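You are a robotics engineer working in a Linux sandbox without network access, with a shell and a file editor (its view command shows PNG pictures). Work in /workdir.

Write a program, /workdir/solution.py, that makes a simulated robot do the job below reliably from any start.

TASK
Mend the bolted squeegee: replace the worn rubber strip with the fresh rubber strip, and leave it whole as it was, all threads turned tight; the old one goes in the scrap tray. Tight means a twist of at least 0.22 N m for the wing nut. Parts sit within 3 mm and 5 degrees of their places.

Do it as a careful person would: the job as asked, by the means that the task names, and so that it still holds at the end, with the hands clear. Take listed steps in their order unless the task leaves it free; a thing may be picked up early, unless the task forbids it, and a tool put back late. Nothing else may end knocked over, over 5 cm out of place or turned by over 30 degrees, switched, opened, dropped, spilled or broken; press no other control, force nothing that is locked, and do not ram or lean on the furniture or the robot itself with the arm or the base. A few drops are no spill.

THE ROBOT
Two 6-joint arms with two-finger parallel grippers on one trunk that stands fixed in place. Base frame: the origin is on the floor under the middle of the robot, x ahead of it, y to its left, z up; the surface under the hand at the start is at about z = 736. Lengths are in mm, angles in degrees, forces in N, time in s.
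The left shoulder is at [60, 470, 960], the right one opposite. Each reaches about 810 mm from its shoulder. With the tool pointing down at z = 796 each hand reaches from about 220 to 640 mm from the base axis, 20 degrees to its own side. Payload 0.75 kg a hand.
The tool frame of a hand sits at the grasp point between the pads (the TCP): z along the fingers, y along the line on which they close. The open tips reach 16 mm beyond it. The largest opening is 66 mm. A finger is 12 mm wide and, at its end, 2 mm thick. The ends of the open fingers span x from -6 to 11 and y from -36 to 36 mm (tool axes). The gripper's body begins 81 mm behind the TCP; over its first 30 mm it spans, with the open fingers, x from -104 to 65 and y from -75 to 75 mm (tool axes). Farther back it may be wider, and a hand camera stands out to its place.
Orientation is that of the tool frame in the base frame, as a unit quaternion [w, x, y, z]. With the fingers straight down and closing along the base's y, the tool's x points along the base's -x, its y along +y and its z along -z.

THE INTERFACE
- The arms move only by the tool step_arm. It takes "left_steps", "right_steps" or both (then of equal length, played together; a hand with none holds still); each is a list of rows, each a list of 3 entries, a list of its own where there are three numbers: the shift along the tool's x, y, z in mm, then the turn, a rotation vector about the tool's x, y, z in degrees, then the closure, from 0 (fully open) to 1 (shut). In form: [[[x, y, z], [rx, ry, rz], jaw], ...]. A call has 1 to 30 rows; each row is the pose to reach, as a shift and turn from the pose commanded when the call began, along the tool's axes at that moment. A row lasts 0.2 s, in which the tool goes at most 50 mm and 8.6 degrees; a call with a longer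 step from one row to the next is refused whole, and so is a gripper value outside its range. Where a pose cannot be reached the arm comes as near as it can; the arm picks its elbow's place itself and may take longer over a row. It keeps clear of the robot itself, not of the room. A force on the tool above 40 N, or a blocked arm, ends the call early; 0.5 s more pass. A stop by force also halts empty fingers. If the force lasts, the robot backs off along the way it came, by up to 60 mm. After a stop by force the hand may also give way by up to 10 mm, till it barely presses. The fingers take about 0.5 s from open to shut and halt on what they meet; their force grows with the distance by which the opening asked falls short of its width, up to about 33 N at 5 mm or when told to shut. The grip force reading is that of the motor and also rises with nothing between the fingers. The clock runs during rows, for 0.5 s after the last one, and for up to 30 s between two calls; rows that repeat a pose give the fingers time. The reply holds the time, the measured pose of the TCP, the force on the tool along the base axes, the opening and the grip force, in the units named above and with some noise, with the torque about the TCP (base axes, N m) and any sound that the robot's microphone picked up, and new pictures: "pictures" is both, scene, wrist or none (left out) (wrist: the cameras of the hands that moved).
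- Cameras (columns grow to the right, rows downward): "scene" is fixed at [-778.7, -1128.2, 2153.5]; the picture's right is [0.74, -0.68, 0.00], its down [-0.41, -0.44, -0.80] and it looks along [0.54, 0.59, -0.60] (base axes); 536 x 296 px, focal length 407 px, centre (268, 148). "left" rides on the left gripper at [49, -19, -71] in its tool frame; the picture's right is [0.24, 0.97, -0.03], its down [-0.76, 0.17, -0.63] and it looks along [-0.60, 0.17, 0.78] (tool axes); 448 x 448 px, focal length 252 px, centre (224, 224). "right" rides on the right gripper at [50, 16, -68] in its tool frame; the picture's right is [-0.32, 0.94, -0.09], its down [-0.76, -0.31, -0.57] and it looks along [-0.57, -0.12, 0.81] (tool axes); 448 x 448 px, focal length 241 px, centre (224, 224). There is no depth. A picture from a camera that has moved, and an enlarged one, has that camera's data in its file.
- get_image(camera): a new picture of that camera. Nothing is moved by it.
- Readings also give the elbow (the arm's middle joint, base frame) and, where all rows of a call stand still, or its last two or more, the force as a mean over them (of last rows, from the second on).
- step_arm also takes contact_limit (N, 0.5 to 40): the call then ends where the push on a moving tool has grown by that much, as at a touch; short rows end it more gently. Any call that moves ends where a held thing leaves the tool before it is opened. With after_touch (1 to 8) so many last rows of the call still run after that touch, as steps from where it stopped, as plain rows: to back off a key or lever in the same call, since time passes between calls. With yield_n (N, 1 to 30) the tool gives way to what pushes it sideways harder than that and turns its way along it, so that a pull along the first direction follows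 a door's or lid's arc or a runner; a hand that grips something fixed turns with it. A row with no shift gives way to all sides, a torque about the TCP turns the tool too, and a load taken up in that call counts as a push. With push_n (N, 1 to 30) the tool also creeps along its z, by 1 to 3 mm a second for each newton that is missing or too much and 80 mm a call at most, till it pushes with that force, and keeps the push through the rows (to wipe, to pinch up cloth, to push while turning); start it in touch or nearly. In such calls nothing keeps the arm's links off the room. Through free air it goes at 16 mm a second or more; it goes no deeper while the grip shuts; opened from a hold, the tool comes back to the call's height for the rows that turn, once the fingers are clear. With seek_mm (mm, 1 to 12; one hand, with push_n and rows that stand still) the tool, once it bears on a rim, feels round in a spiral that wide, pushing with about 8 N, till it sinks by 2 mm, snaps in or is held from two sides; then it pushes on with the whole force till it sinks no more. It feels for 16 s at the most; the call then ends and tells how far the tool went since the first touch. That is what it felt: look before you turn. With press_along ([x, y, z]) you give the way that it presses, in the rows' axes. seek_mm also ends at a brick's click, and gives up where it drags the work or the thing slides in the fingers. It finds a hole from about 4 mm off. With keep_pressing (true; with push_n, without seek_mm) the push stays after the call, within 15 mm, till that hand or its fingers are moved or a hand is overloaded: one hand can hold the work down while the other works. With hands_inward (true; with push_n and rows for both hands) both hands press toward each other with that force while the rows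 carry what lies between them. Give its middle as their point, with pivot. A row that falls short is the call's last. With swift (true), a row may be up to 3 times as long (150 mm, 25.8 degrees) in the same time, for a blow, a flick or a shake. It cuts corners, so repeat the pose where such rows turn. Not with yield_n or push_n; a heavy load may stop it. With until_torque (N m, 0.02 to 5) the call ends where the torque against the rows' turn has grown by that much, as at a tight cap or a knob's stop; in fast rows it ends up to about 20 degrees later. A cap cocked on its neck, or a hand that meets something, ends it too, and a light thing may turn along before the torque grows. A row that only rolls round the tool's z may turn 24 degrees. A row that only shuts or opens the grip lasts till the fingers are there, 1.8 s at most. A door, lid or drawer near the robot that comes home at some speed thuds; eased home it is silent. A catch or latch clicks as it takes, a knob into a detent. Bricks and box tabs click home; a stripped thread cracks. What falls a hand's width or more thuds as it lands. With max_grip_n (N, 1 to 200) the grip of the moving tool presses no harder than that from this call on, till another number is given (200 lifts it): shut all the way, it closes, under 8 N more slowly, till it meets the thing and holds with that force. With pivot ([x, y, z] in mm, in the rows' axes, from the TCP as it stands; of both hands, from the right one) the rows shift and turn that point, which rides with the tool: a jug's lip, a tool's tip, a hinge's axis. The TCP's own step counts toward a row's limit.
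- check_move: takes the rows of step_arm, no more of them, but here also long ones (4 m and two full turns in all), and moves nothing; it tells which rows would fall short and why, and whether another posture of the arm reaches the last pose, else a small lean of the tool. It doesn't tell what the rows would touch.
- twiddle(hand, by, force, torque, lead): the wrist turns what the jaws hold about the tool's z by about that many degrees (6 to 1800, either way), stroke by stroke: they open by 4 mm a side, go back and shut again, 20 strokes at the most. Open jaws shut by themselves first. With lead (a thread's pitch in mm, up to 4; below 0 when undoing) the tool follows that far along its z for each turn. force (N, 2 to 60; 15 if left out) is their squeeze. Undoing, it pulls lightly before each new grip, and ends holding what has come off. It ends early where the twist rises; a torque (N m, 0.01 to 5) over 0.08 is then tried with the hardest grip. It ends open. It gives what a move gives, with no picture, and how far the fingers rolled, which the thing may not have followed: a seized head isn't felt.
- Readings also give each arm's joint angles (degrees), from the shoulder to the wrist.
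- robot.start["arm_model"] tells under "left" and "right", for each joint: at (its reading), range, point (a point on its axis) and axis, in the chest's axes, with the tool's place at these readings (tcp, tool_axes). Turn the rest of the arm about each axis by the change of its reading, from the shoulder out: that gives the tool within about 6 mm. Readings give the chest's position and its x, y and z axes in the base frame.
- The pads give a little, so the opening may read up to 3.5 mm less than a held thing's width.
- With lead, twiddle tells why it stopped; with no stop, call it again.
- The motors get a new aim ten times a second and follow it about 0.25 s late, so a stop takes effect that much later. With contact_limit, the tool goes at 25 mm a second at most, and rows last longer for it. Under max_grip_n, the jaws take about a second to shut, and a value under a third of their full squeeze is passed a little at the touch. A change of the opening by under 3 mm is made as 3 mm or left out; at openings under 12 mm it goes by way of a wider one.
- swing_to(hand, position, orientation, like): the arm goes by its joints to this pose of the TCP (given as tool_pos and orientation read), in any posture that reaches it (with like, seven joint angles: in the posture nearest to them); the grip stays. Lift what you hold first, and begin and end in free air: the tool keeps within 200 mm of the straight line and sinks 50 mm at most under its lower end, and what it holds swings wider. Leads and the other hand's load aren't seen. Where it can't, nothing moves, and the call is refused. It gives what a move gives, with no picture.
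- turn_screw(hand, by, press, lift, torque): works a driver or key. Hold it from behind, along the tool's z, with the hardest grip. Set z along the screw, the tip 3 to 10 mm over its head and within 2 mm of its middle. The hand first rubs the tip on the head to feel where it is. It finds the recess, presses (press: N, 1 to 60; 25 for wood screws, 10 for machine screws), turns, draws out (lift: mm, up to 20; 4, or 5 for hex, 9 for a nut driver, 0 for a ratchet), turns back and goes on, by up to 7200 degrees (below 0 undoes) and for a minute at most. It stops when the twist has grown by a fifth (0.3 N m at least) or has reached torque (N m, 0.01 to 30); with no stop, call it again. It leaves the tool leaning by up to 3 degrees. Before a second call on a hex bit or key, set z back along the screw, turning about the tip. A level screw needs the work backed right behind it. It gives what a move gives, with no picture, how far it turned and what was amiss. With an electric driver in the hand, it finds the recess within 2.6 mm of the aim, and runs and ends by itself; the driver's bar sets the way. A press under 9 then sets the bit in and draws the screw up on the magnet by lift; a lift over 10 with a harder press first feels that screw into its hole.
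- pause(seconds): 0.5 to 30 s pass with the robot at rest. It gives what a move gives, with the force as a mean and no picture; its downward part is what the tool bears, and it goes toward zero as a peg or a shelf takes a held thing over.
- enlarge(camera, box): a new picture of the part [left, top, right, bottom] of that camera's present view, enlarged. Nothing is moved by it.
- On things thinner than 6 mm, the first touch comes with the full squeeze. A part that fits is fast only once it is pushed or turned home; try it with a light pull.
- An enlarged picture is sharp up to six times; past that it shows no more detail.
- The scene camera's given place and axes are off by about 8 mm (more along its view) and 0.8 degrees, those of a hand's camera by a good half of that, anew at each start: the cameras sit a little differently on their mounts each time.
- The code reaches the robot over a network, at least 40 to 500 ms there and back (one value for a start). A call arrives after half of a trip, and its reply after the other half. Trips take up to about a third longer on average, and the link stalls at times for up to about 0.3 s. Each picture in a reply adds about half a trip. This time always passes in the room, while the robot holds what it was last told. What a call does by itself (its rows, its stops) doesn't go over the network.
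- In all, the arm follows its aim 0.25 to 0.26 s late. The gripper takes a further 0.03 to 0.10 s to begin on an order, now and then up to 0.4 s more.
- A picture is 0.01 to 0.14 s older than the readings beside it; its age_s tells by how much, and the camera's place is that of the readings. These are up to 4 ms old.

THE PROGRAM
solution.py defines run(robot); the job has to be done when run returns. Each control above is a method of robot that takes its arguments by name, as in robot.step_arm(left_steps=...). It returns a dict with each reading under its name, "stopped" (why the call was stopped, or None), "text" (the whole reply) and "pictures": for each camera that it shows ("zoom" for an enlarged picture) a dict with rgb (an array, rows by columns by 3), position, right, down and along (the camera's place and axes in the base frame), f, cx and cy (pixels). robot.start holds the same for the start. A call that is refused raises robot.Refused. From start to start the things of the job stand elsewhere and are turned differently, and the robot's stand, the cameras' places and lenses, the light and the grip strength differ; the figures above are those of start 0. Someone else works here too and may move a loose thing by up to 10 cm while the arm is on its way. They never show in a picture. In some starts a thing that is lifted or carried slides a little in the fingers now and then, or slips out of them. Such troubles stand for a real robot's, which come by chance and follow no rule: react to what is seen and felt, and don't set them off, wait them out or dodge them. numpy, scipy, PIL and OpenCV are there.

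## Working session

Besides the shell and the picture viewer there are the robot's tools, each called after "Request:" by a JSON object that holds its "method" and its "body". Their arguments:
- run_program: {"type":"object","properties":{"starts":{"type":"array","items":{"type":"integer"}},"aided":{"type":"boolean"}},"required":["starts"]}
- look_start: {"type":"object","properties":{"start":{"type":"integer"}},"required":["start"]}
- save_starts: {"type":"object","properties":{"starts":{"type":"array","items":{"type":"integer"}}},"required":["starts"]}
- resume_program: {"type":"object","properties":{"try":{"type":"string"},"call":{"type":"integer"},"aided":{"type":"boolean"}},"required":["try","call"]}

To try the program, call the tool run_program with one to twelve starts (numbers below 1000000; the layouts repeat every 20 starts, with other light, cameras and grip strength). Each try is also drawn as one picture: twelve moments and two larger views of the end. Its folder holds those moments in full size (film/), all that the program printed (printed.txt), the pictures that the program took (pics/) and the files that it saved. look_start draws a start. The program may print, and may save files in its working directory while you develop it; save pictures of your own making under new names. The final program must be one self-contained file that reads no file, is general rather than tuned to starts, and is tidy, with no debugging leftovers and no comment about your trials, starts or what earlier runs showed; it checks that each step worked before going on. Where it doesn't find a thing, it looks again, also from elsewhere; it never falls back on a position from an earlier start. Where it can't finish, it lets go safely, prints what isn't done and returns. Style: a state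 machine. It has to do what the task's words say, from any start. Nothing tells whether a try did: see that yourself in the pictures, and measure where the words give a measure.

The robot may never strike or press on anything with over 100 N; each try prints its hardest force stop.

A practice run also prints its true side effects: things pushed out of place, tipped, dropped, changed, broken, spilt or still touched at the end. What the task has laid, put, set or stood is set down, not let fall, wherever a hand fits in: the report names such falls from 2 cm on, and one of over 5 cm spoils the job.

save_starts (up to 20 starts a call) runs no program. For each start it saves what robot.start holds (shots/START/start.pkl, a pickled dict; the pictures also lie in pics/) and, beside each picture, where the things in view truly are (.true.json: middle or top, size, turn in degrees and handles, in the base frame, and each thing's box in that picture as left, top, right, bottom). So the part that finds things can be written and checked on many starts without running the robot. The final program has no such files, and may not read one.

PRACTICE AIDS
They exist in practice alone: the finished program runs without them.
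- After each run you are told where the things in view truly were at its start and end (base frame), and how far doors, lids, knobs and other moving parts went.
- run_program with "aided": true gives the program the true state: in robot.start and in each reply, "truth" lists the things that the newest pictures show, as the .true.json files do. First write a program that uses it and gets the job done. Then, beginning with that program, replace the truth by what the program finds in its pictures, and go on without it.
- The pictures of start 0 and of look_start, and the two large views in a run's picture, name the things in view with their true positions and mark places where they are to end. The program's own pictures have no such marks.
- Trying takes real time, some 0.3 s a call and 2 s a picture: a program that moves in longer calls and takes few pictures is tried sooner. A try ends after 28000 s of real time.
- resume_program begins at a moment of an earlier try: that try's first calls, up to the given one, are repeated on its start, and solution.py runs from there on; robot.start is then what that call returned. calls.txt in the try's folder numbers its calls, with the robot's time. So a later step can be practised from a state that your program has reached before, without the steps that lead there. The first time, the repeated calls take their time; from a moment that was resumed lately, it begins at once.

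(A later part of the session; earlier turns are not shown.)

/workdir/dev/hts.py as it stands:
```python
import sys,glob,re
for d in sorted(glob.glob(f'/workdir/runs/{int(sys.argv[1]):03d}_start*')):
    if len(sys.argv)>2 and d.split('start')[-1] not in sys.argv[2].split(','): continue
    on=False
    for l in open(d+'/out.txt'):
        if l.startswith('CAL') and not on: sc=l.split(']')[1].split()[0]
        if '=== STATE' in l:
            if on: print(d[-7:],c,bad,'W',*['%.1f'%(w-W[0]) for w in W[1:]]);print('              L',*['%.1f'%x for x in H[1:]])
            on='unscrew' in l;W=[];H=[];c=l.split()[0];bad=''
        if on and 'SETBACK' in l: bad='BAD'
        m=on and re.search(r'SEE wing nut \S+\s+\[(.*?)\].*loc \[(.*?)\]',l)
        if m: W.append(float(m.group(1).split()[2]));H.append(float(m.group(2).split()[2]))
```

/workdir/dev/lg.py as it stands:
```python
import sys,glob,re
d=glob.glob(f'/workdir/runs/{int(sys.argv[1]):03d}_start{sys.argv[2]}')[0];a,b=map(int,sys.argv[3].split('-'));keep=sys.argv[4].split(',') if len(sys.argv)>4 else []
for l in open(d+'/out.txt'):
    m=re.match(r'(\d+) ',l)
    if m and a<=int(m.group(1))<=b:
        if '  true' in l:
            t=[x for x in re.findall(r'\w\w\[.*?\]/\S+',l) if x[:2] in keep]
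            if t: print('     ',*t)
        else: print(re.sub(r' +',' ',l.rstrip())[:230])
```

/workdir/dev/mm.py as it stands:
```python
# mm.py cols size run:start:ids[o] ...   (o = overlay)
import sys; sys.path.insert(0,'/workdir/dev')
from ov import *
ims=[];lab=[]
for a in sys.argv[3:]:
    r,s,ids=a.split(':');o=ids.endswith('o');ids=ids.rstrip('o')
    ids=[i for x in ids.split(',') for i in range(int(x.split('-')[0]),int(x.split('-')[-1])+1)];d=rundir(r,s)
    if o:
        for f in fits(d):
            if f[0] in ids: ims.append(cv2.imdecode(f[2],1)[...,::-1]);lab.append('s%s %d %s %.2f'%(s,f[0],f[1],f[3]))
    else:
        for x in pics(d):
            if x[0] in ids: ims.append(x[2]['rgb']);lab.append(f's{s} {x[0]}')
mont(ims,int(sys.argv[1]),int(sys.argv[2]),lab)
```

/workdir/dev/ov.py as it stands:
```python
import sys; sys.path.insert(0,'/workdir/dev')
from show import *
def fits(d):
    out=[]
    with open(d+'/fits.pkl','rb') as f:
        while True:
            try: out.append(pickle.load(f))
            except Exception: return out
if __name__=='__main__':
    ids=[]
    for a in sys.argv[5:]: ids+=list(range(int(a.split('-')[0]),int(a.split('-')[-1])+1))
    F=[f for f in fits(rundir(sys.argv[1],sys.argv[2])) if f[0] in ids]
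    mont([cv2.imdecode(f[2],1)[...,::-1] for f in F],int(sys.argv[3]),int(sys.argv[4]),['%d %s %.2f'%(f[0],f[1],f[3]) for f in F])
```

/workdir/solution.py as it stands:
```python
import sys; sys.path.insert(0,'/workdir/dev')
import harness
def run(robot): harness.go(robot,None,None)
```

View /workdir/pics/m.png

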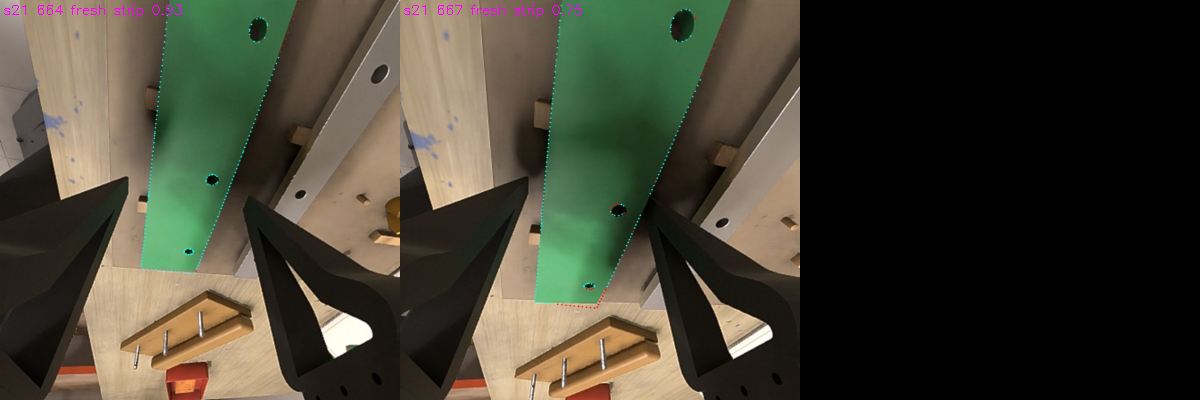

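```bash
cd /workdir && python3 dev/lg.py 44 22 476-502 cl,bo | grep -v " r " | cut -c1-150; python3 dev/mm.py 3 400 44:22:484,486,487,494,496,498
```

```text
476 l move [569.3 245.6 835.7] err [ 2.7 -1.5 2.6 -0.2 -0.5 0.1] q5 22
477 l move [569.3 245.6 805.3] err [ 1. -1. -7.9 -0.2 -0.1 -0. ] q5 23
      bo[626, 210, 770]/171/4 cl[631, 240, 776]/172/4
478 SEE wing nut 0.75 [566.6 247.3 787.3] h 177.9 d [-1.7 0.6 -0.9 -0.7 1.1 0.5] loc [ 1.6 0.3 25.9]
479 l move [570.5 244.8 791.2] err [ -2.5 -0.9 -13.6 0.2 0.5 -0.2] q5 23
480 l move [570.5 244.8 780.7] err [ -4.6 -0.3 -21.5 0.4 1.4 -0.3] q5 23
481 l grip 45 44.2
482 l move [574.1 245.1 832.4] err [-0.7 -0.1 -0.4 -0. -0. 0. ] q5 23
      bo[633, 207, 769]/171/0 cl[638, 237, 774]/171/0
483 SEE wing nut 0.76 [574.1 246. 776.5] h 177.1 d [-0.5 0.2 0.1 -0. 0. -0.6]
483 === STATE pick clamp bar
485 l move [385.9 90. 835.7] err [ 0.1 -1.5 0.3 -0. 0.2 -0.1] q5 -47
486 l move [385.9 90. 807.7] err [-0.1 -1.4 -0. -0.3 -0.2 0. ] q5 -47
      bo[633, 207, 769]/171/0 cl[638, 237, 774]/171/0
487 SEE squeegee 0.00 FAIL [385.4 94.3 737.9] h -7.4 d [-0.9 -0.2 -0.3 -0. 0. 0.4]
487 SEE squeegee 0.01 FAIL [386.7 94.7 738.5] h 27.4 d [ 0.4 0.2 0.3 0. -0. 0.1]
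488 SEE squeegee 0.00 FAIL [385.6 94.3 737.9] h -7.6 d [-0.8 -0.3 -0.3 -0. 0. 0.2]
488 SEE squeegee 0.02 FAIL [384.8 93.1 739. ] h -50.9 d [-1.7 -1.5 0.7 0. -0.1 -1.1]
488 !!! SETBACK pick the clamp bar is not where it was
488 === STATE recover clamp bar
491 l grip 57 56.3
492 l move [386. 91.2 835.7] err [-0.4 -0.4 1.4 -0. 0.1 0.1] q5 -47
493 l move [381.2 99.4 975.7] err [ 0.1 -1.1 0.8 0. 0.1 0. ] q5 47
      bo[633, 207, 769]/171/0 cl[638, 237, 774]/171/0
494 SEE squeegee 0.74 [640.5 232. 746.9] h -99.8 d [ 9.1 -8.9 11.2 -0.4 -0.3 -9.8]
494 SEE squeegee 0.75 [640.5 232. 746.8] h -99.9 d [ 0. 0. -0.1 -0. -0.1 -0.1]
495 l move [588.2 253.6 828.1] err [ 1.2 -2.2 0.6 -0.2 0. 0. ] q5 23
      bo[633, 207, 769]/171/0 cl[638, 237, 774]/171/0
496 SEE squeegee 0.82 [641. 233.5 747.2] h -99.6 d [ 0.5 1.4 0.4 0.1 -0.1 0.3]
496 === STATE draw_near clamp bar
497 l move [576. 182.7 835.7] err [ 0.6 -1.6 -3. 0.2 -0.3 -0.1] q5 25
498 l move [576. 182.7 809.6] err [ 1.3 -1. -0.8 0.2 -0.1 -0.3] q5 26
      bo[633, 207, 769]/171/0 cl[638, 237, 774]/171/0
499 SEE squeegee 0.79 [641.9 233.4 747.7] h -99.7 d [ 0.8 -0. 0.5 0. -0.2 -0.1]
500 l move [576.7 182.8 800.1] err [ 0.1 -0.4 -2.1 -0.1 0.1 0.2] q5 26
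501 l move [576.7 182.8 780.1] err [ 1.2 -1.2 0.1 -0.1 -0. 0. ] q5 26
      bo[633, 207, 769]/171/0 cl[638, 237, 774]/171/0
502 SEE squeegee 0.68 FAIL [641.7 233.5 748. ] h -99.7 d [-0.2 0. 0.3 0. -0.1 0. ]
502 SEE squeegee 0.68 [641.8 233.5 748. ] h -99.8 d [-0.1 0. 0.3 0. -0.1 -0.1]
```

View /workdir/pics/m.png

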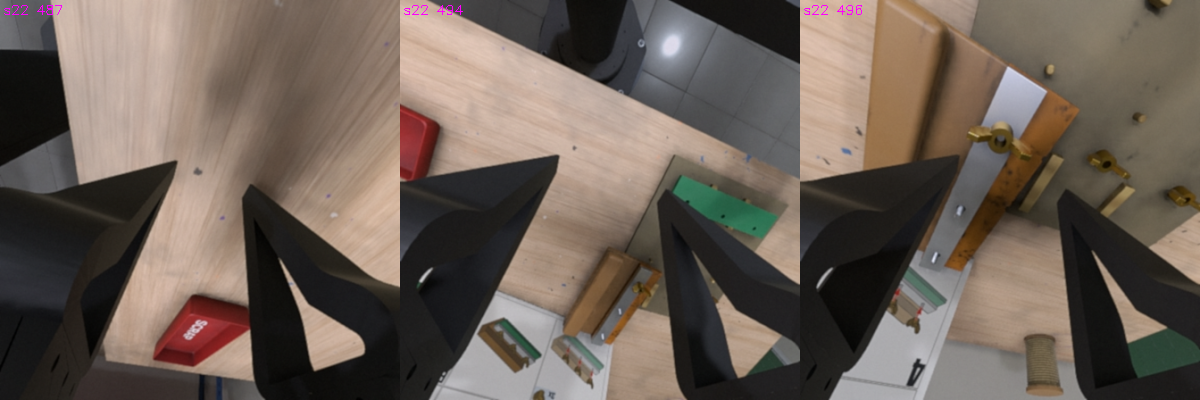

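```bash
cd /workdir && python3 dev/hts.py 44 22 | tail -2; python3 dev/lg.py 44 22 466-473 wi,bo | cut -c1-170; python3 dev/mm.py 2 450 44:22:468-472o; grep -h -A3 "l move" runs/044_start*/out.txt | grep -B3 "STATE park wing" | grep "l move" | cut -c1-100 | awk '{print $0}' | sed 's/.*err//' | tr '\n' ' '
```

```text
start22 379  W 0.8 0.4 0.6 0.8 2.1 2.2 2.7 3.1 3.6
              L 29.3 29.7 30.1 30.6 30.7 31.0 31.5 31.9 32.5
466 l grip 0 33.3
467 press 4.0 [381.8 21.2 793.8]
469 roll -182 q5 48 [383.3 22.6 793.6] 33.3
470 press 0 [383.2 22.6 793.6]
471 l move [383.2 22.6 807.3] err [ 2. -1.8 7.2 -0.4 -0.5 0.1] q5 48
      bo[414, 94, 761]/-97/4 wi[576, 414, 759]/-94/0 wi[571, 332, 759]/86/0 wi[377, 27, 789]/-97/4
472 SEE squeegee 0.52 FAIL [386.7 94.3 737.6] h -8.0 d [-3.2 4. 1.8 0.2 0.1 -2. ]
472 SEE squeegee 0.58 [386.3 94.5 738.3] h -7.8 d [-3.6 4.2 2.5 0.3 0.4 -1.7]
472 === STATE park wing nut
473 l move [381.2 24.4 835.7] err [ 1.1 -0.8 6.3 -0.6 -0.6 0.1] q5 48
 [-1.7  1.5 -2.9  0.4  0.4 -0. ] q5 29  [-0.5  0.5 -1.5  0.2  0.2 -0.1] q5 29  [-0.7  1.4 -3.3  0.3  0.2  0.1] q5 29  [-0.2  0.1  0.2 -0.1 -0.2  0. ] q5 35  [ 0.1  0.4  1.1 -0.1 -0.1 -0.1] q5 73  [-0.2  0.4  0.4  0.2  0.2 -0. ] q5 75  [-0.6  0.6  0.   0.3  0.2  0. ] q5 78  [-0.2  0.2  1.3 -0.  -0.   0. ] q5 50  [-0.4 -0.1  1.3 -0.1 -0.   0. ] q5 55  [-0.1  0.3  0.7 -0.1 -0.1  0. ] q5 60  [-0.   0.2 -0.6  0.2  0.   0.1] q5 29  [ 0.4 -0.1 -0.8  0.1 -0.1  0.1] q5 29  [-1.9  3.2 -3.   0.7  0.4 -0. ] q5 30  [-0.4  0.4  0.6 -0.3 -0.1 -0.1] q5 67  [ 0.3 -0.6  1.1 -0.1 -0.2 -0. ] q5 71  [ 0.   0.4 -0.7 -0.  -0.   0.1] q5 74  [ 0.  -0.3 -0.3  0.   0.2  0.1] q5 35  [-0.2  0.3 -0.2  0.1  0.1  0.1] q5 43  [-0.8  1.1 -1.5  0.2  0.1  0. ] q5 50  [-0.8  0.3  0.8  0.   0.1 -0. ] q5 64  [-0.6  0.9  0.5  0.   0.  -0.1] q5 69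  [-0.7 -0.1  0.3 -0.1 -0.1  0. ] q5 72 
```

View /workdir/pics/m.png

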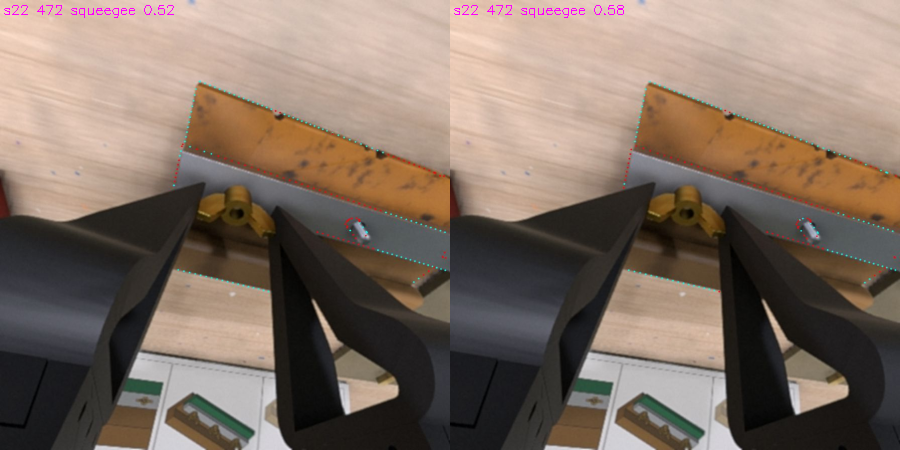

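```bash
cd /workdir && python3 dev/lg.py 44 31 706-741 cl,bo | grep -v " r \|roll" | cut -c1-140 | sed -n '1,60p' | tail -32; echo; python3 dev/lg.py 44 32 622-668 cl,bo | grep -v " r \|roll" | cut -c1-140 | tail -48
```

```text
714 l settle 10 [-0.3 0.1 0.4 1.2 0.3 -0.2]
      bo[394, 97, 765]/-70/0 cl[369, 85, 790]/-70/1
715 SEE clamp bar 0.89 [370.5 89.5 784. ] h 20.8 d [ 0. -0. -0. 0. -0.1 -0. ] loc [ 4.7 0.2 18.5]
715 SEE squeegee 0.92 [370.1 90. 742.5] h 20.6 d [-0.1 -0. 0.1 0. -0. -0. ]
725 l settle 10 [ 0.4 -0.3 0. 1.4 0.4 -0. ]
726 dip [-0.1 0.3 -0.5 1. 0.3 -0.2]
727 l move [371.5 85.5 796.2] err [-0.8 1.1 -3.6 -0. 0.2 0.4] q5 -20
728 press 4.0 [372.3 84.3 799.8]
733 l move [371.5 85.5 796.1] err [-1.1 1.1 -3.5 0.2 0. 0.2] q5 -20
734 press 4.0 [372.7 84.4 799.6]
      bo[394, 97, 765]/-70/0 cl[369, 85, 788]/-71/0
739 SEE clamp bar 0.92 [370.8 88.7 781.3] h 19.6 d [ 0. -0.1 0.4 0. 0. 0.1] loc [ 4.7 0.2 18.2]
739 SEE squeegee 0.92 [370.3 89.7 742.5] h 20.6 d [ 0.2 -0.3 -0.1 0.1 -0. 0. ]
740 l move [372.2 84.3 804.7] err [-1.2 0.7 -1.3 0.1 0.1 0.4] q5 -21
      bo[394, 97, 765]/-70/0 cl[370, 84, 794]/-71/0
741 SEE squeegee 0.92 [370.3 89.9 742.4] h 20.5 d [ 0. 0.2 -0. 0.1 -0. -0.1]
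741 !!! SETBACK fit_on the clamp bar does not go onto the studs
741 === STATE recover clamp bar

      bo[426, 164, 754]/-88/0 cl[395, 163, 783]/-88/1
626 SEE clamp bar 0.93 [387.8 157.8 774.8] h 1.2 d [-0. 0. 0.1 0. 0.1 0. ] loc [ 4.6 0.2 18.1]
626 SEE squeegee 0.91 [387.7 158.3 729.6] h 0.9 d [-0.1 -0.1 -0. -0.1 0. -0. ]
631 l settle 5 [-0.2 -0.1 -0.4 0.5 -0.3 -0.1]
632 dip [ 0.2 -0.4 1.4 0.1 -0.6 -0.1]
633 l move [387.3 153.5 784.3] err [ 1.9 -1.6 2.4 -0.2 -0.2 0.1] q5 -44
634 l move [387.3 153.5 779.2] err [-0.3 0.1 1.1 0.1 0. -0. ] q5 -44
      bo[426, 165, 754]/-88/0 cl[395, 163, 769]/-88/1
635 SEE clamp bar 0.89 [387.5 159.5 761.5] h 1.2 d [-0.6 1.3 1.3 0.6 -1.4 0.3] loc [ 5.9 -0.3 16.7]
635 SEE squeegee 0.91 [387.3 158.6 729.6] h 1.3 d [-0.4 0.3 -0. 0.2 0.1 0.3]
636 l move [387.9 152.8 774.7] err [ 0.6 -1.5 1.6 -0.2 -0.2 0.5] q5 -46
637 l move [387.9 152.8 769.6] err [-0.6 -0.3 0. 0.1 0.1 0. ] q5 -46
638 l grip 37 36.8
639 l move [388.5 153.6 808.9] err [ 0.1 -0.2 -1.3 0.1 0. 0.2] q5 -46
639 === STATE press_home clamp bar
640 l grip 14 13.6
641 l move [387.4 154.1 810.7] err [ 0.4 -2. -0.3 0.2 -0.2 0.2] q5 -45
642 l move [387.4 154.1 777.7] err [ 0.6 -2.1 0.9 -0.5 -0.3 0.1] q5 -45
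643 press 16.0 [386.6 156. 776.5]
644 l move [387.4 154.1 810.7] err [-0.3 -0.7 -2. -0.2 -0.1 -0.1] q5 -44
645 l move [385.8 227. 810.7] err [ 1.2 0.4 -3. -0.1 0. -0.2] q5 -51
646 l move [385.8 227. 777.7] err [ 0.9 -1.6 0.9 -0.1 -0.2 -0. ] q5 -52
647 press 16.0 [384.9 228.6 776.6]
648 l move [385.8 227. 810.7] err [-1.7 0.3 -1.3 0. 0.3 0. ] q5 -52
649 l move [389. 81.3 810.7] err [-0. -0. 1.1 0. 0. -0.4] q5 -38
650 l move [389. 81.3 777.7] err [ 1.9 -1.4 1.1 -0.5 -0.4 0. ] q5 -39
651 press 16.0 [386.9 82.8 776.4]
652 l move [389. 81.3 810.7] err [-0.4 0.3 -2. 0.1 0.4 0.1] q5 -39
      bo[426, 165, 754]/-88/0 cl[395, 163, 760]/-88/0
653 SEE squeegee 0.67 FAIL [389. 158.7 728.7] h 1.0 d [ 1.6 0. -0.8 0.1 0.2 -0.3]
653 SEE squeegee 0.75 [389.1 159.1 729. ] h 0.7 d [ 1.7 0.5 -0.6 0. 0.3 -0.6]
653 === STATE pick wing nut
654 l move [389.5 81. 829.2] err [ 0.2 -0.3 -2.5 0.2 0. 0. ] q5 -39
656 l move [573.3 558.1 829.2] err [-0.1 -1.3 0.1 -0.2 0.1 0.3] q5 -13
657 l move [573.3 558.1 794.2] err [ 1.1 0.1 1.7 -0.1 -0.1 -0.4] q5 -12
      bo[426, 165, 754]/-88/0 cl[395, 163, 760]/-88/0
658 SEE wing nut 0.92 [574.3 558.3 740.2] h 176.6 d [ 1. 0.2 0.8 -0. 0.1 -0.4]
659 l move [574.3 558.3 785. ] err [ 1.1 0.2 1. -0.1 -0.1 0.1] q5 -13
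660 l move [574.3 558.3 765. ] err [-0.7 0.5 1. 0.1 0.1 0.1] q5 -13
      bo[426, 165, 754]/-88/0 cl[395, 163, 760]/-88/0
661 SEE wing nut 0.91 [573.1 558. 739.7] h 176.8 d [-1.2 -0.3 -0.5 -0.1 0. 0.2]
664 l settle 3 [ 0.3 -0.1 0.7 0.1 -0.4 -0. ]
665 l grip 0 34.2
666 l move [573.5 557.9 788.7] err [ 0.5 0.1 -0.6 -0. -0. 0. ] q5 -13
      bo[426, 165, 754]/-88/0 cl[395, 163, 760]/-88/0
667 SEE wing nut 0.89 [573.7 558.5 764.8] h 176.5 d [ 1.1 0.6 -0.4 0.2 0.2 -0.3] loc [-0.8 0.8 24.4]
667 === STATE fit_on wing nut
668 l move [573. 557.8 829.2] err [ 0.1 0.1 -1.7 0.1 0.1 0.1] q5 -13
```

```bash
cd /workdir; python3 dev/lg.py 44 32 672-698 wi,cl | grep -v " r " | sed 's/ wi\[5[^ ]* [^ ]* [^ ]*//g' | cut -c1-140 | tail -34; python3 dev/mm.py 4 330 44:31:715,739 44:32:680-698
```

```text
672 SEE squeegee 0.77 [387.4 158. 729.6] h 1.4 d [-1.7 -1.1 0.6 0. 0.4 0.7]
673 l move [386.3 230.7 805. ] err [ 1.6 -0.7 1.4 -0.3 0. 0.1] q5 151
674 l settle 1 [ 0.1 0.2 -0.6 0. 0.5 0.1]
      cl[395, 163, 760]/-88/0 wi[393, 236, 796]/-155/0
675 SEE wing nut 0.88 [385.9 230.3 780.2] h -65.8 d [ 0.2 -0.3 0.4 -0.2 0.2 0.1] loc [ 0.1 0.6 23.4]
675 SEE squeegee 0.76 [386.8 158.6 729.4] h 1.4 d [-0.5 0.6 -0.2 -0.1 0.6 -0. ]
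678 l settle 3 [-0.2 -0.4 -0.3 0. -0.1 -0. ]
      cl[395, 163, 760]/-88/0 wi[392, 237, 791]/-155/1
679 SEE wing nut 0.88 [385.3 231.7 775.4] h -65.8 d [ 0. -0.1 0.1 -0.1 0.1 0.1] loc [ 0.2 0.6 23.2]
679 SEE squeegee 0.82 [387.5 158.1 729.3] h 1.3 d [ 0.7 -0.5 -0.1 -0.1 0.6 -0.1]
682 l settle 3 [ 0.1 -0. 0.3 0.6 0. 0.1]
683 dip [ 1.4 -1.2 3. -0.1 -0.5 -0. ]
684 press 4.0 [384.3 232.5 790.3]
685 roll 2 q5 150 [384.2 232.5 790.3] 34.2
686 roll -4 q5 153 [384.2 232.5 790.2] 34.2
687 roll 4 q5 149 [384.2 232.6 790.3] 34.2
688 roll -2 q5 151 [384.2 232.5 790.1] 34.2
690 roll 291 q5 -139 [383.1 232.8 789.5] 34.2
691 press 0 [383. 232.8 789.6]
      cl[408, 169, 780]/-75/11 wi[390, 238, 782]/-84/2
692 SEE wing nut 0.84 [383.2 232.7 766.5] h 4.8 d [0.1 0.1 0.2 0.6 0.6 0.8] loc [ 0.3 0.5 23. ]
692 SEE squeegee 0.37 FAIL [390.2 160.9 728.8] h 6.5 d [ 2.7 2.8 -0.5 -0. 0. 5.3]
692 SEE squeegee 0.38 FAIL [390.6 160.7 729.1] h 6.8 d [ 3.2 2.6 -0.2 -0. 0. -1.5]
693 l grip 47 47.2
694 l move [383.1 232.9 829.7] err [ 0.5 -0.6 -0.5 0.1 0.2 0. ] q5 -139
694 === STATE screw_on wing nut
696 l move [386.2 230.9 820.5] err [ 0.5 -0.9 1.6 -0.2 -0. -0. ] q5 38
      cl[419, 173, 765]/-67/8 wi[372, 224, 763]/-35/133
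697 SEE squeegee 0.49 FAIL [393.6 161.3 729.4] h 8.0 d [6.1 3.2 0.1 0. 0.1 6.8]
697 SEE squeegee 0.49 FAIL [393.6 161.3 729.4] h 8.0 d [-2.7 2.6 0.1 0. 0.1 -0.2]
698 SEE squeegee 0.54 FAIL [393.4 161.4 729.3] h 7.9 d [ 6. 3.3 0. 0.1 -0. 6.7]
698 SEE squeegee 0.54 FAIL [393.4 161.4 729.3] h 7.9 d [-2.9 2.6 0. 0.1 -0. -0.3]
698 !!! SETBACK screw_on the wing nut is not where it was
698 === STATE recover wing nut
```

View /workdir/pics/m.png

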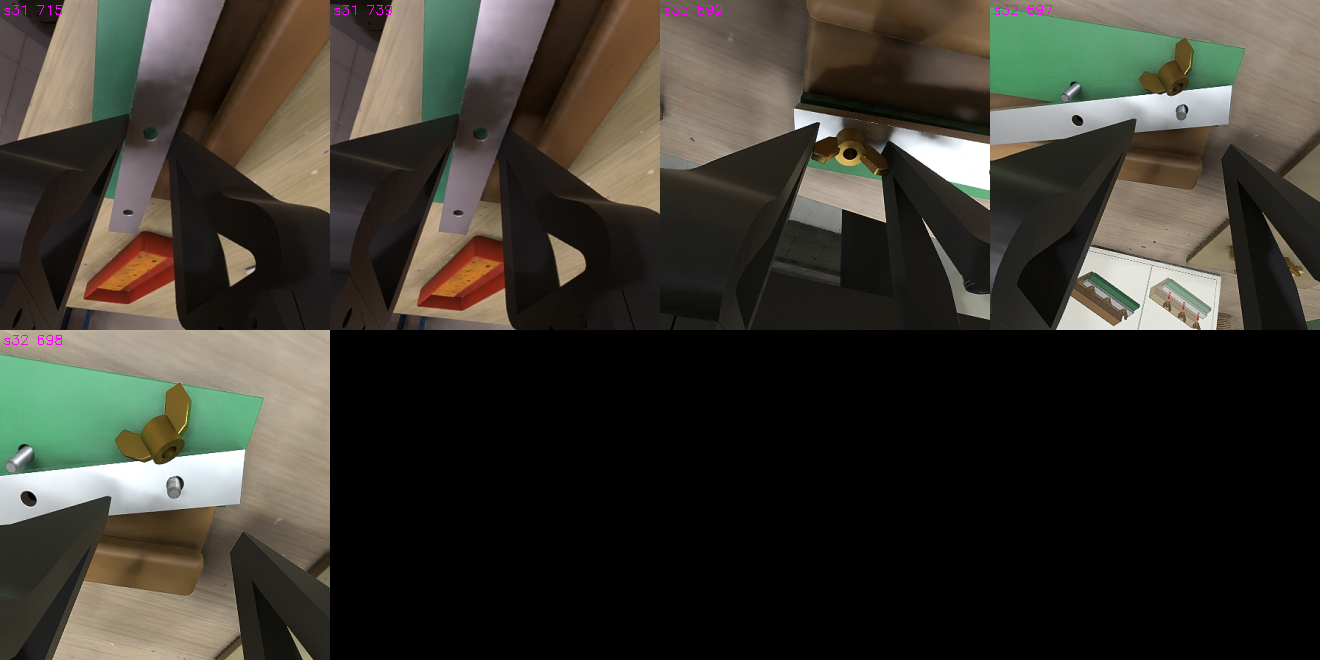

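```bash
cd /workdir; cat mk.sh; wc -l src/*.py; cat src/1_shapes.py src/2_vision.py
```

```text
#!/bin/bash
# mk.sh [dev|final|resume RUN_DIR CALL [EXP]]
cd /workdir; cat src/[1-9]_*.py > dev/main.py; python3 -m py_compile dev/main.py || exit 1
if [ "$1" = final ]; then cp dev/main.py solution.py; exit; fi
R=None; [ "$1" = resume ] && R="'/workdir/runs/$2/st/$3.pkl'"
X=None; [ -n "$4" ] && X="'$4'"
printf "import sys; sys.path.insert(0,'/workdir/dev')\nimport harness\ndef run(robot): harness.go(robot,$R,$X)\n" > solution.py
  211 src/1_shapes.py
  171 src/2_vision.py
  215 src/3_arm.py
  229 src/4_scene.py
  638 src/5_job.py
 1464 total
"""Mend the bolted squeegee: swap the worn rubber strip for the fresh one.

The left hand undoes the wing nuts, lays them and the clamp bar on the parts
board, and passes the worn strip to the right hand, which lays it in the scrap
tray. The left hand then fits the fresh strip, the bar and the nuts.

Things are found by fitting their outlines to the hand cameras' pictures.
Lengths are in mm, angles in degrees; poses are 4 x 4 matrices.
"""
from contextlib import suppress
from itertools import product

import cv2
import numpy as np
from numpy.linalg import inv, norm
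from scipy.ndimage import gaussian_filter1d
from scipy.optimize import least_squares
from scipy.spatial import ConvexHull
from scipy.spatial.transform import Rotation


class Setback(Exception):
    """A step did not work out as its check demands."""


# ---------------------------------------------------------------- geometry

def rot(vector):
    return Rotation.from_rotvec(vector, degrees=True).as_matrix()


def rotvec(pose):
    return Rotation.from_matrix(pose[:3, :3]).as_rotvec(degrees=True)


def frame(place=(0, 0, 0), turn=(0, 0, 0)):
    pose = np.eye(4)
    pose[:3, :3], pose[:3, 3] = rot(turn), place
    return pose


def up(height):
    return frame((0, 0, height))


def spin(angle):
    return frame(turn=(0, 0, angle))


def apply(pose, points):
    return np.asarray(points, float) @ pose[:3, :3].T + pose[:3, 3]


def unit(vectors):
    return vectors / np.maximum(norm(vectors, axis=-1, keepdims=True), 1e-12)


def wrap(angle, period=360):
    return (angle + period / 2) % period - period / 2


def heading(pose):
    return np.degrees(np.arctan2(pose[1, 0], pose[0, 0]))


def tilt(pose):
    return np.degrees(np.arccos(np.clip(pose[2, 2], -1, 1)))


def level(pose):
    return frame(pose[:3, 3], (0, 0, heading(pose)))


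def error(pose, goal):
    """Shift and turn from pose to goal, along the base axes."""
    return np.r_[goal[:3, 3] - pose[:3, 3], rotvec(goal @ inv(pose))]


def over(pose, place, yaw=0, pitch=0):
    """Pose of a tool that points down at a place in the given frame."""
    return pose @ frame(place, (0, 0, yaw)) @ frame(turn=(0, 180 + pitch, 0))


# ------------------------------------------------------------------ shapes

TABLE, BOARD, REST, WOOD, WORN, FRESH, STEEL, BRASS, RED, FINGER, HOLE, BLIND, STUD = range(13)
COLOURS = [(215, 195, 160), (140, 120, 95), (200, 160, 110), (160, 108, 62), (235, 140, 45), (60, 160, 100),
           (195, 195, 198), (185, 140, 45), (170, 40, 35), (35, 35, 35), (30, 30, 30), (0, 0, 0), (130, 130, 130)]


class Solid:
    """A convex body of one stuff. The outline of a traced one is sought in pictures."""

    def __init__(self, points, stuff, traced=True):
        self.points, self.stuff, self.traced = np.asarray(points, float), stuff, traced
        self.middle = self.points.mean(0)
        self.radius = norm(self.points - self.middle, axis=1).max()
        hull = ConvexHull(self.points)
        planes = hull.equations
        self.planes = planes[np.unique(planes.round(4) + 0., axis=0, return_index=True)[1]]
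        bent = (planes[:, None, :3] * planes[hull.neighbors, :3]).sum(2) < .99999
        face, corner = np.nonzero(bent & (hull.neighbors > np.arange(len(planes))[:, None]))
        self.ends = self.points[hull.simplices[face[:, None], (corner[:, None] + [1, 2]) % 3]]
        self.sides = planes[np.c_[face, hull.neighbors[face, corner]]]

    def outline(self, eye, spacing):
        """Points along the outline as seen from the eye, and its outward normals there."""
        facing = self.sides @ np.r_[eye, 1] > 0
        ends = self.ends[facing[:, 0] != facing[:, 1]]
        if not len(ends):
            return np.zeros((0, 3)), np.zeros((0, 3))
        span = norm(unit(ends[:, 0] - eye) - unit(ends[:, 1] - eye), axis=1) / spacing
        total = np.r_[0, np.cumsum(span)]
        at = np.linspace(0, total[-1], max(int(total[-1]), 14), endpoint=False) + .01
        edge = np.clip(np.searchsorted(total, at) - 1, 0, len(span) - 1)
        along = ends[edge, 1] - ends[edge, 0]
        points = ends[edge, 0] + along * ((at - total[edge]) / span[edge])[:, None]
        normals = unit(np.cross(points - eye, along))
        return points, normals * np.sign(((points - self.middle) * normals).sum(1))[:, None]

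    def hit(self, eye, rays):
        """Distance along each ray to the solid; infinite where it misses."""
        to = self.middle - eye
        close = to @ to - (rays @ to) ** 2 < self.radius ** 2
        depth = np.full(len(rays), np.inf)
        if close.any():
            rate = rays[close] @ self.planes[:, :3].T + 1e-12
            at = -(self.planes @ np.r_[eye, 1]) / rate
            enter, leave = np.where(rate < 0, at, -np.inf).max(1), np.where(rate > 0, at, np.inf).min(1)
            depth[close] = np.where((enter < leave) & (enter > 0), enter, np.inf)
        return depth


def block(xs, ys, zs, stuff, rounding=0., traced=True):
    ball = unit(np.array([p for p in product(range(3), repeat=3) if max(p) == 2], float)) if rounding else np.ones((1, 3))
    corners = zip(product(xs, ys, zs), product((-1, 1), repeat=3))
    return Solid(np.vstack([corner + rounding * (ball - 1) * signs for corner, signs in corners]), stuff, traced)


def lathe(y, rings, stuff, traced=True):
    angles = np.linspace(0, 2 * np.pi, 24, endpoint=False)
    return Solid([(r * np.cos(a), y + r * np.sin(a), z) for r, z in rings for a in angles], stuff, traced)


def disc(y, z, radius, stuff):
    return lathe(y, [(radius, z - .03), (radius, z + .03)], stuff)


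def moved(solids, pose=np.eye(4), scale=1.):
    return [Solid(apply(pose, solid.points * scale), solid.stuff, solid.traced) for solid in solids]


# Sizes before scaling. Each part's origin is the middle of its (middle) hole on its underside;
# the squeegee's is on the table under the middle stud, with x toward its grip.
STUDS = (70, 0, -70)
STRIP_SEAT, BAR_SEAT, NUT_SEAT, STUD_TOP = 12, 21, 29, 40
BOARD_TOP, REST_TOP, TRAY_FLOOR, TRAY_TOP = 10.5, 19.5, 4, 29
SHORT = .97                                # scale under which a strip counts as short
BENDS = 33, 20                             # how far from its middle a short and a long strip bend
FLAT, RESTING, HANGING = 0., 3.5, 8.       # how far the ends droop
WING_SPAN, HUB_WIDTH, PITCH = 34.1, 14.2, 1.


def handle_shape():
    return [block((-16, 76), (-100, 100), (0, 12), WOOD, 2), block((44.5, 76), (-100, 100), (4, 30), WOOD, 5.5)] + \
        [lathe(y, [(3, 12), (3, STUD_TOP - 1), (2, STUD_TOP)], STUD) for y in STUDS]


def strip_shape(stuff, bend, droops):
    solids = [block((-36, 12), (-bend - 1, bend + 1), (0, 9), stuff), disc(0, 9, 3.7, HOLE)]
    for side, droop in zip((-1, 1), droops):
        hinge = frame((0, bend * side, 4.5))
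        end = [block((-36, 12), ((bend - 1) * side, 100 * side), (0, 9), stuff), disc(70 * side, 9, 3.7, HOLE)]
        solids += moved(end, hinge @ frame(turn=(-droop * side, 0, 0)) @ inv(hinge))
    return solids


def bar_shape():
    """The bar's sides mirror the room, so only its top is traced."""
    return [block((-12, 12), (-100, 100), (7.95, 8), STEEL)] + [disc(y, 8, 3.7, HOLE) for y in STUDS]


def nut_shape():
    wing = ((5.2, 11.6), (11.4, 20.5), (WING_SPAN / 2, 19.5), (16.5, 10.9), (7, 1.2))
    return [lathe(0, [(HUB_WIDTH / 2, 0), (HUB_WIDTH / 2, 12)], BRASS), disc(0, 12, 3.36, HOLE), disc(0, 0, 3.36, HOLE)] + \
        [Solid([(x, side * y, z) for y, z in wing for x in (-1.95, 1.95)], BRASS) for side in (-1, 1)]


def nut_room():
    """The room that a nut may take up, whichever way its wings stand."""
    return [lathe(0, [(8, -1), (18, 10), (18, 23)], BLIND, False)]


def board_shape():
    rests = [block(xs, (y - 4.3, y + 4.3), (BOARD_TOP, REST_TOP), REST) for xs in ((-50, -11), (88, 141)) for y in (-35.5, 35.5)]
    return [block((-155, 155), (-120, 120), (0, BOARD_TOP), BOARD)] + rests


def tray_shape(height, length=241.):
    posts = [lathe(y * (length / 2 - 6), [(5.5, 0), (6, 1), (6, height - 1), (5, height)], RED).points + (42 * x, 0, 0)
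             for x, y in product((-1, 1), repeat=2)]
    return [Solid(np.vstack(posts), RED)]


def finger_shape(gap, stuff=BLIND):
    blade = ((16, (-.35, 9.6), (-.5, 1.1)), (-30, (-16.85, 18.5), (4.1, 21.8)))
    root = ((-28, (-18, 23), (2, 26)), (-65, (-32, 27), (3, 40)))
    return [Solid([(x, side * (gap / 2 + y), z) for z, xs, ys in cuts for x in xs for y in ys], kind, kind != BLIND)
            for side in (-1, 1) for cuts, kind in ((blade, stuff), (root, BLIND))]


# ------------------------------------------------------------------ vision

def tint(rgb):
    """Colour on log scales, so that differences do not depend on the light."""
    r, g, b = np.moveaxis(np.log(np.asarray(rgb, np.float32) + 12), -1, 0)
    return np.stack([r - g, (r + g) / 2 - b, (r + g + b) / 6], -1)


TINTS = tint(COLOURS)


def camera_pose(picture):
    axes = np.array([picture["right"], picture["down"], picture["along"]]).T
    return frame(picture["position"], rotvec(axes))


def cast(bodies, rays):
    """Depth and stuff that rays from the origin meet among bodies, given as (solids, pose)."""
    depth, stuff = np.full(len(rays), 1e6), np.full(len(rays), TABLE)
    for solids, pose in bodies:
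        eye, local = inv(pose)[:3, 3], rays @ pose[:3, :3]
        for solid in solids:
            at = solid.hit(eye, local)
            nearer = at < depth
            depth[nearer], stuff[nearer] = at[nearer], solid.stuff
    return depth, stuff


class View:
    """A picture, the pose of its camera, and the fingers that stand in it."""

    def __init__(self, picture, eye, fingers=()):
        self.rgb = picture["rgb"].astype(np.float32)
        self.tint = tint(self.rgb)
        self.focal, self.centre = picture["f"], np.array([picture["cx"], picture["cy"]]) - .5
        self.size = np.array(self.rgb.shape[1::-1])
        self.eye, self.fingers = eye, list(fingers)

    def pixel(self, points):
        return points[..., :2] / np.maximum(points[..., 2:], 1e-3) * self.focal + self.centre

    def ray(self, pixels):
        return unit(np.c_[(pixels - self.centre) / self.focal, np.ones(len(pixels))])

    def shows(self, pixels):
        return (pixels > 3).all(-1) & (pixels < self.size - 4).all(-1)

    def edges(self, solids, pose, others, margin):
        """The visible outline: its points, pixels and normals, and the stuff inside and outside."""
        bodies = [(shape, inv(self.eye) @ place) for shape, place in [(solids, pose), *others, *self.fingers]]
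        seen = bodies[0][1]
        outlines = [(*solid.outline(inv(seen)[:3, 3], 4 / self.focal), solid.stuff) for solid in solids if solid.traced]
        rows = np.vstack([np.c_[points, normals, np.full(len(points), stuff)] for points, normals, stuff in outlines])
        rows = rows[self.shows(self.pixel(apply(seen, rows[:, :3])))]
        points, own = apply(seen, rows[:, :3]), rows[:, 6].astype(int)
        pixels, normals = self.pixel(points), unit((rows[:, 3:6] @ seen[:3, :3].T)[:, :2])
        probes = np.vstack([pixels + step * normals for step in (-.3, 1, margin, -margin)])
        depth, stuff = (found.reshape(4, -1) for found in cast(bodies, self.ray(probes)))
        ok = (stuff[0] == own) & (depth[0] > norm(points, axis=1) - 4) & (stuff[1] != own) & (stuff != BLIND).all(0)
        return rows[ok, :3], pixels[ok], normals[ok], own[ok], stuff[1, ok]

    @staticmethod
    def slopes(image, pixels, normals, steps, blur):
        """How the image changes along each normal."""
        line = pixels[:, None] + normals[:, None] * steps[:, None]
        aside = normals[:, None, ::-1] * [1.3, -1.3]
        cuts = [cv2.remap(image, (line + side * aside).astype(np.float32), None, cv2.INTER_LINEAR,
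                          borderMode=cv2.BORDER_REPLICATE) for side in (-1, 0, 1)]
        return gaussian_filter1d(np.mean(cuts, axis=0), blur, axis=1, order=1)

    def match(self, pixels, normals, inner, outer, reach):
        """Where the expected change of colour lies along each normal, and how clear it is."""
        blur = max(.8, reach / 5)
        steps = np.arange(-reach - int(2 * blur) - 2, reach + int(2 * blur) + 3)
        change = TINTS[outer] - TINTS[inner]
        change[inner == HOLE], change[outer == HOLE] = (0, 0, .3), (0, 0, -.3)
        slope = self.slopes(self.tint, pixels, normals, steps, blur) * 2.5 * np.hypot(blur, .8)
        agreed = np.maximum((slope * unit(change)[:, None]).sum(2), 0)
        score = agreed ** 2 / (norm(slope, axis=2) + 1e-6) / norm(change, axis=1)[:, None]
        # Steel mirrors the room and the wood ends in its own shadow, so any change will do there.
        either = (inner == STUD) | (inner == STEEL) & (outer == FRESH) | (inner == WOOD) & (outer <= BOARD)
        score[either] = norm(slope[either], axis=2) / .8
        best = np.argmax(np.sqrt(score) * np.exp(-.5 * (steps / reach) ** 2) * (abs(steps) <= reach), axis=1)
        each = np.arange(len(pixels))
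        weight = np.clip(score[each, best] / .3, 0, 1) * (abs(steps[best]) < reach)
        if reach <= 4:
            score = norm(self.slopes(self.rgb, pixels, normals, steps, .8), axis=2)
            best = np.argmax(score * (abs(steps - steps[best, None]) <= 1), axis=1)
        best = best.clip(1, len(steps) - 2)
        before, peak, after = (score[each, best + k] for k in (-1, 0, 1))
        fine = np.clip((before - after) / np.minimum(2 * (before - 2 * peak + after), -1e-9), -.7, .7)
        return pixels + normals * (steps[best] + fine)[:, None], weight

    def search(self, solids, pose, others, span, cell):
        """Likely poses of a shape that lies as in the given pose, but shifted up to span and turned."""
        def grid(half):
            steps = np.arange(-int(half / cell), int(half / cell) + 1) * cell
            return np.stack([*np.meshgrid(steps, steps), np.zeros((len(steps),) * 2)], -1)

        points = np.vstack([apply(pose, solid.points) for solid in solids])
        middle = (points.min(0) + points.max(0)) / 2
        plane = grid(norm((points - middle)[:, :2], axis=1).max() + 4 * cell)
        rays = unit(plane.reshape(-1, 3) - (0, 0, 3000))
        stuff = cast([(solids, frame(-middle - (0, 0, 3000)) @ pose)], rays)[1].reshape(plane.shape[:2])
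        mask = cv2.dilate(np.float32(stuff != TABLE), np.ones((7, 7))) * (stuff != BLIND)
        pattern = (TINTS[stuff] - TINTS[stuff][mask > 0].mean(0)) * mask[..., None]

        plane = grid(span + plane.max()) + middle
        seen = apply(inv(self.eye), plane)
        pixels = self.pixel(seen)
        known = cast([(shape, inv(self.eye) @ place) for shape, place in self.fingers + others], unit(seen.reshape(-1, 3)))[1]
        shown = self.shows(pixels) & (known <= REST).reshape(plane.shape[:2])
        allowed = self.shows(pixels) & (norm(plane - middle, axis=2) < span)
        if shown.sum() < mask.sum() / 2:
            return []
        top = cv2.remap(cv2.GaussianBlur(self.tint, (0, 0), 1), pixels.astype(np.float32), None, cv2.INTER_LINEAR)
        top = (top - np.median(top[shown], axis=0)) * shown[..., None]
        layers = np.dstack([top, (top ** 2).sum(2)])

        found = []
        for angle in range(0, 360, 10):
            turn = cv2.getRotationMatrix2D(((len(mask) - 1) / 2,) * 2, -angle, 1)
            kernel, window = (cv2.warpAffine(image, turn, mask.shape) for image in (pattern, mask))
            common = sum(cv2.filter2D(top[..., k], -1, kernel[..., k]) for k in range(3))
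            sums = cv2.filter2D(layers, -1, window)
            score = 2 * common / (sums[..., 3] - (sums[..., :3] ** 2).sum(2) / window.sum() + (kernel ** 2).sum())
            for peak in np.argwhere((score == cv2.dilate(score, np.ones((9, 9)))) & (score > .25) & allowed):
                found.append((score[tuple(peak)], plane[tuple(peak)], angle))
        kept = []
        for _, place, angle in sorted(found, key=lambda peak: -peak[0]):
            if len(kept) < 6 and all(norm(place - p) > 6 * cell or abs(wrap(angle - a)) > 25 for p, a in kept):
                kept.append((place, angle))
        return [frame(place, (0, 0, angle)) @ frame(-middle) @ pose for place, angle in kept]


def fit(views, solids, guess, spread, others=(), reaches=(16, 10, 6, 4, 3)):
    """Pose at which a shape's outline lies on the pictures' edges, and the share of it that does.

    spread tells how far the guess may be off, along and about the shape's own axes.
    """
    pose, prior, share = guess, np.diag(np.array(spread, float) ** -2), 0.
    for reach in reaches:
        found = []
        for view in views:
            points, pixels, normals, inner, outer = view.edges(solids, pose, others, min(reach, 6))
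            if len(points) >= 10:
                found.append((view, points, normals, *view.match(pixels, normals, inner, outer, reach)))
        if not found:
            return guess, 0.
        for tolerance in np.geomspace(reach * .6, max(.6, reach / 6), 5):
            drift = inv(guess) @ pose
            curve, pull, good = prior.copy(), -prior @ np.r_[drift[:3, 3], rotvec(drift)], []
            for view, points, normals, pixels, weight in found:
                seen = inv(view.eye) @ pose
                local = apply(seen, points)
                miss = ((pixels - view.pixel(local)) * normals).sum(1)
                rate = np.c_[normals, -(normals * local[:, :2]).sum(1) / local[:, 2]] * view.focal / local[:, 2:] @ seen[:3, :3]
                rate = np.c_[rate, np.radians(np.cross(points, rate))]
                trust = weight / (1 + (miss / tolerance) ** 2) ** 2 / tolerance / 4
                curve += rate.T @ (rate * trust[:, None])
                pull += rate.T @ (trust * miss)
                good.append((weight > .3) & (abs(miss) < 1.2))
            step = np.linalg.solve(curve, pull)
            pose, share = pose @ frame(step[:3], step[3:]), np.concatenate(good + [np.zeros(6)]).mean()
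    return pose, share


def best_fit(views, solids, guesses, *settings):
    return max((fit(views, solids, guess, *settings) for guess in guesses), key=lambda found: found[1], default=(None, 0.))
```

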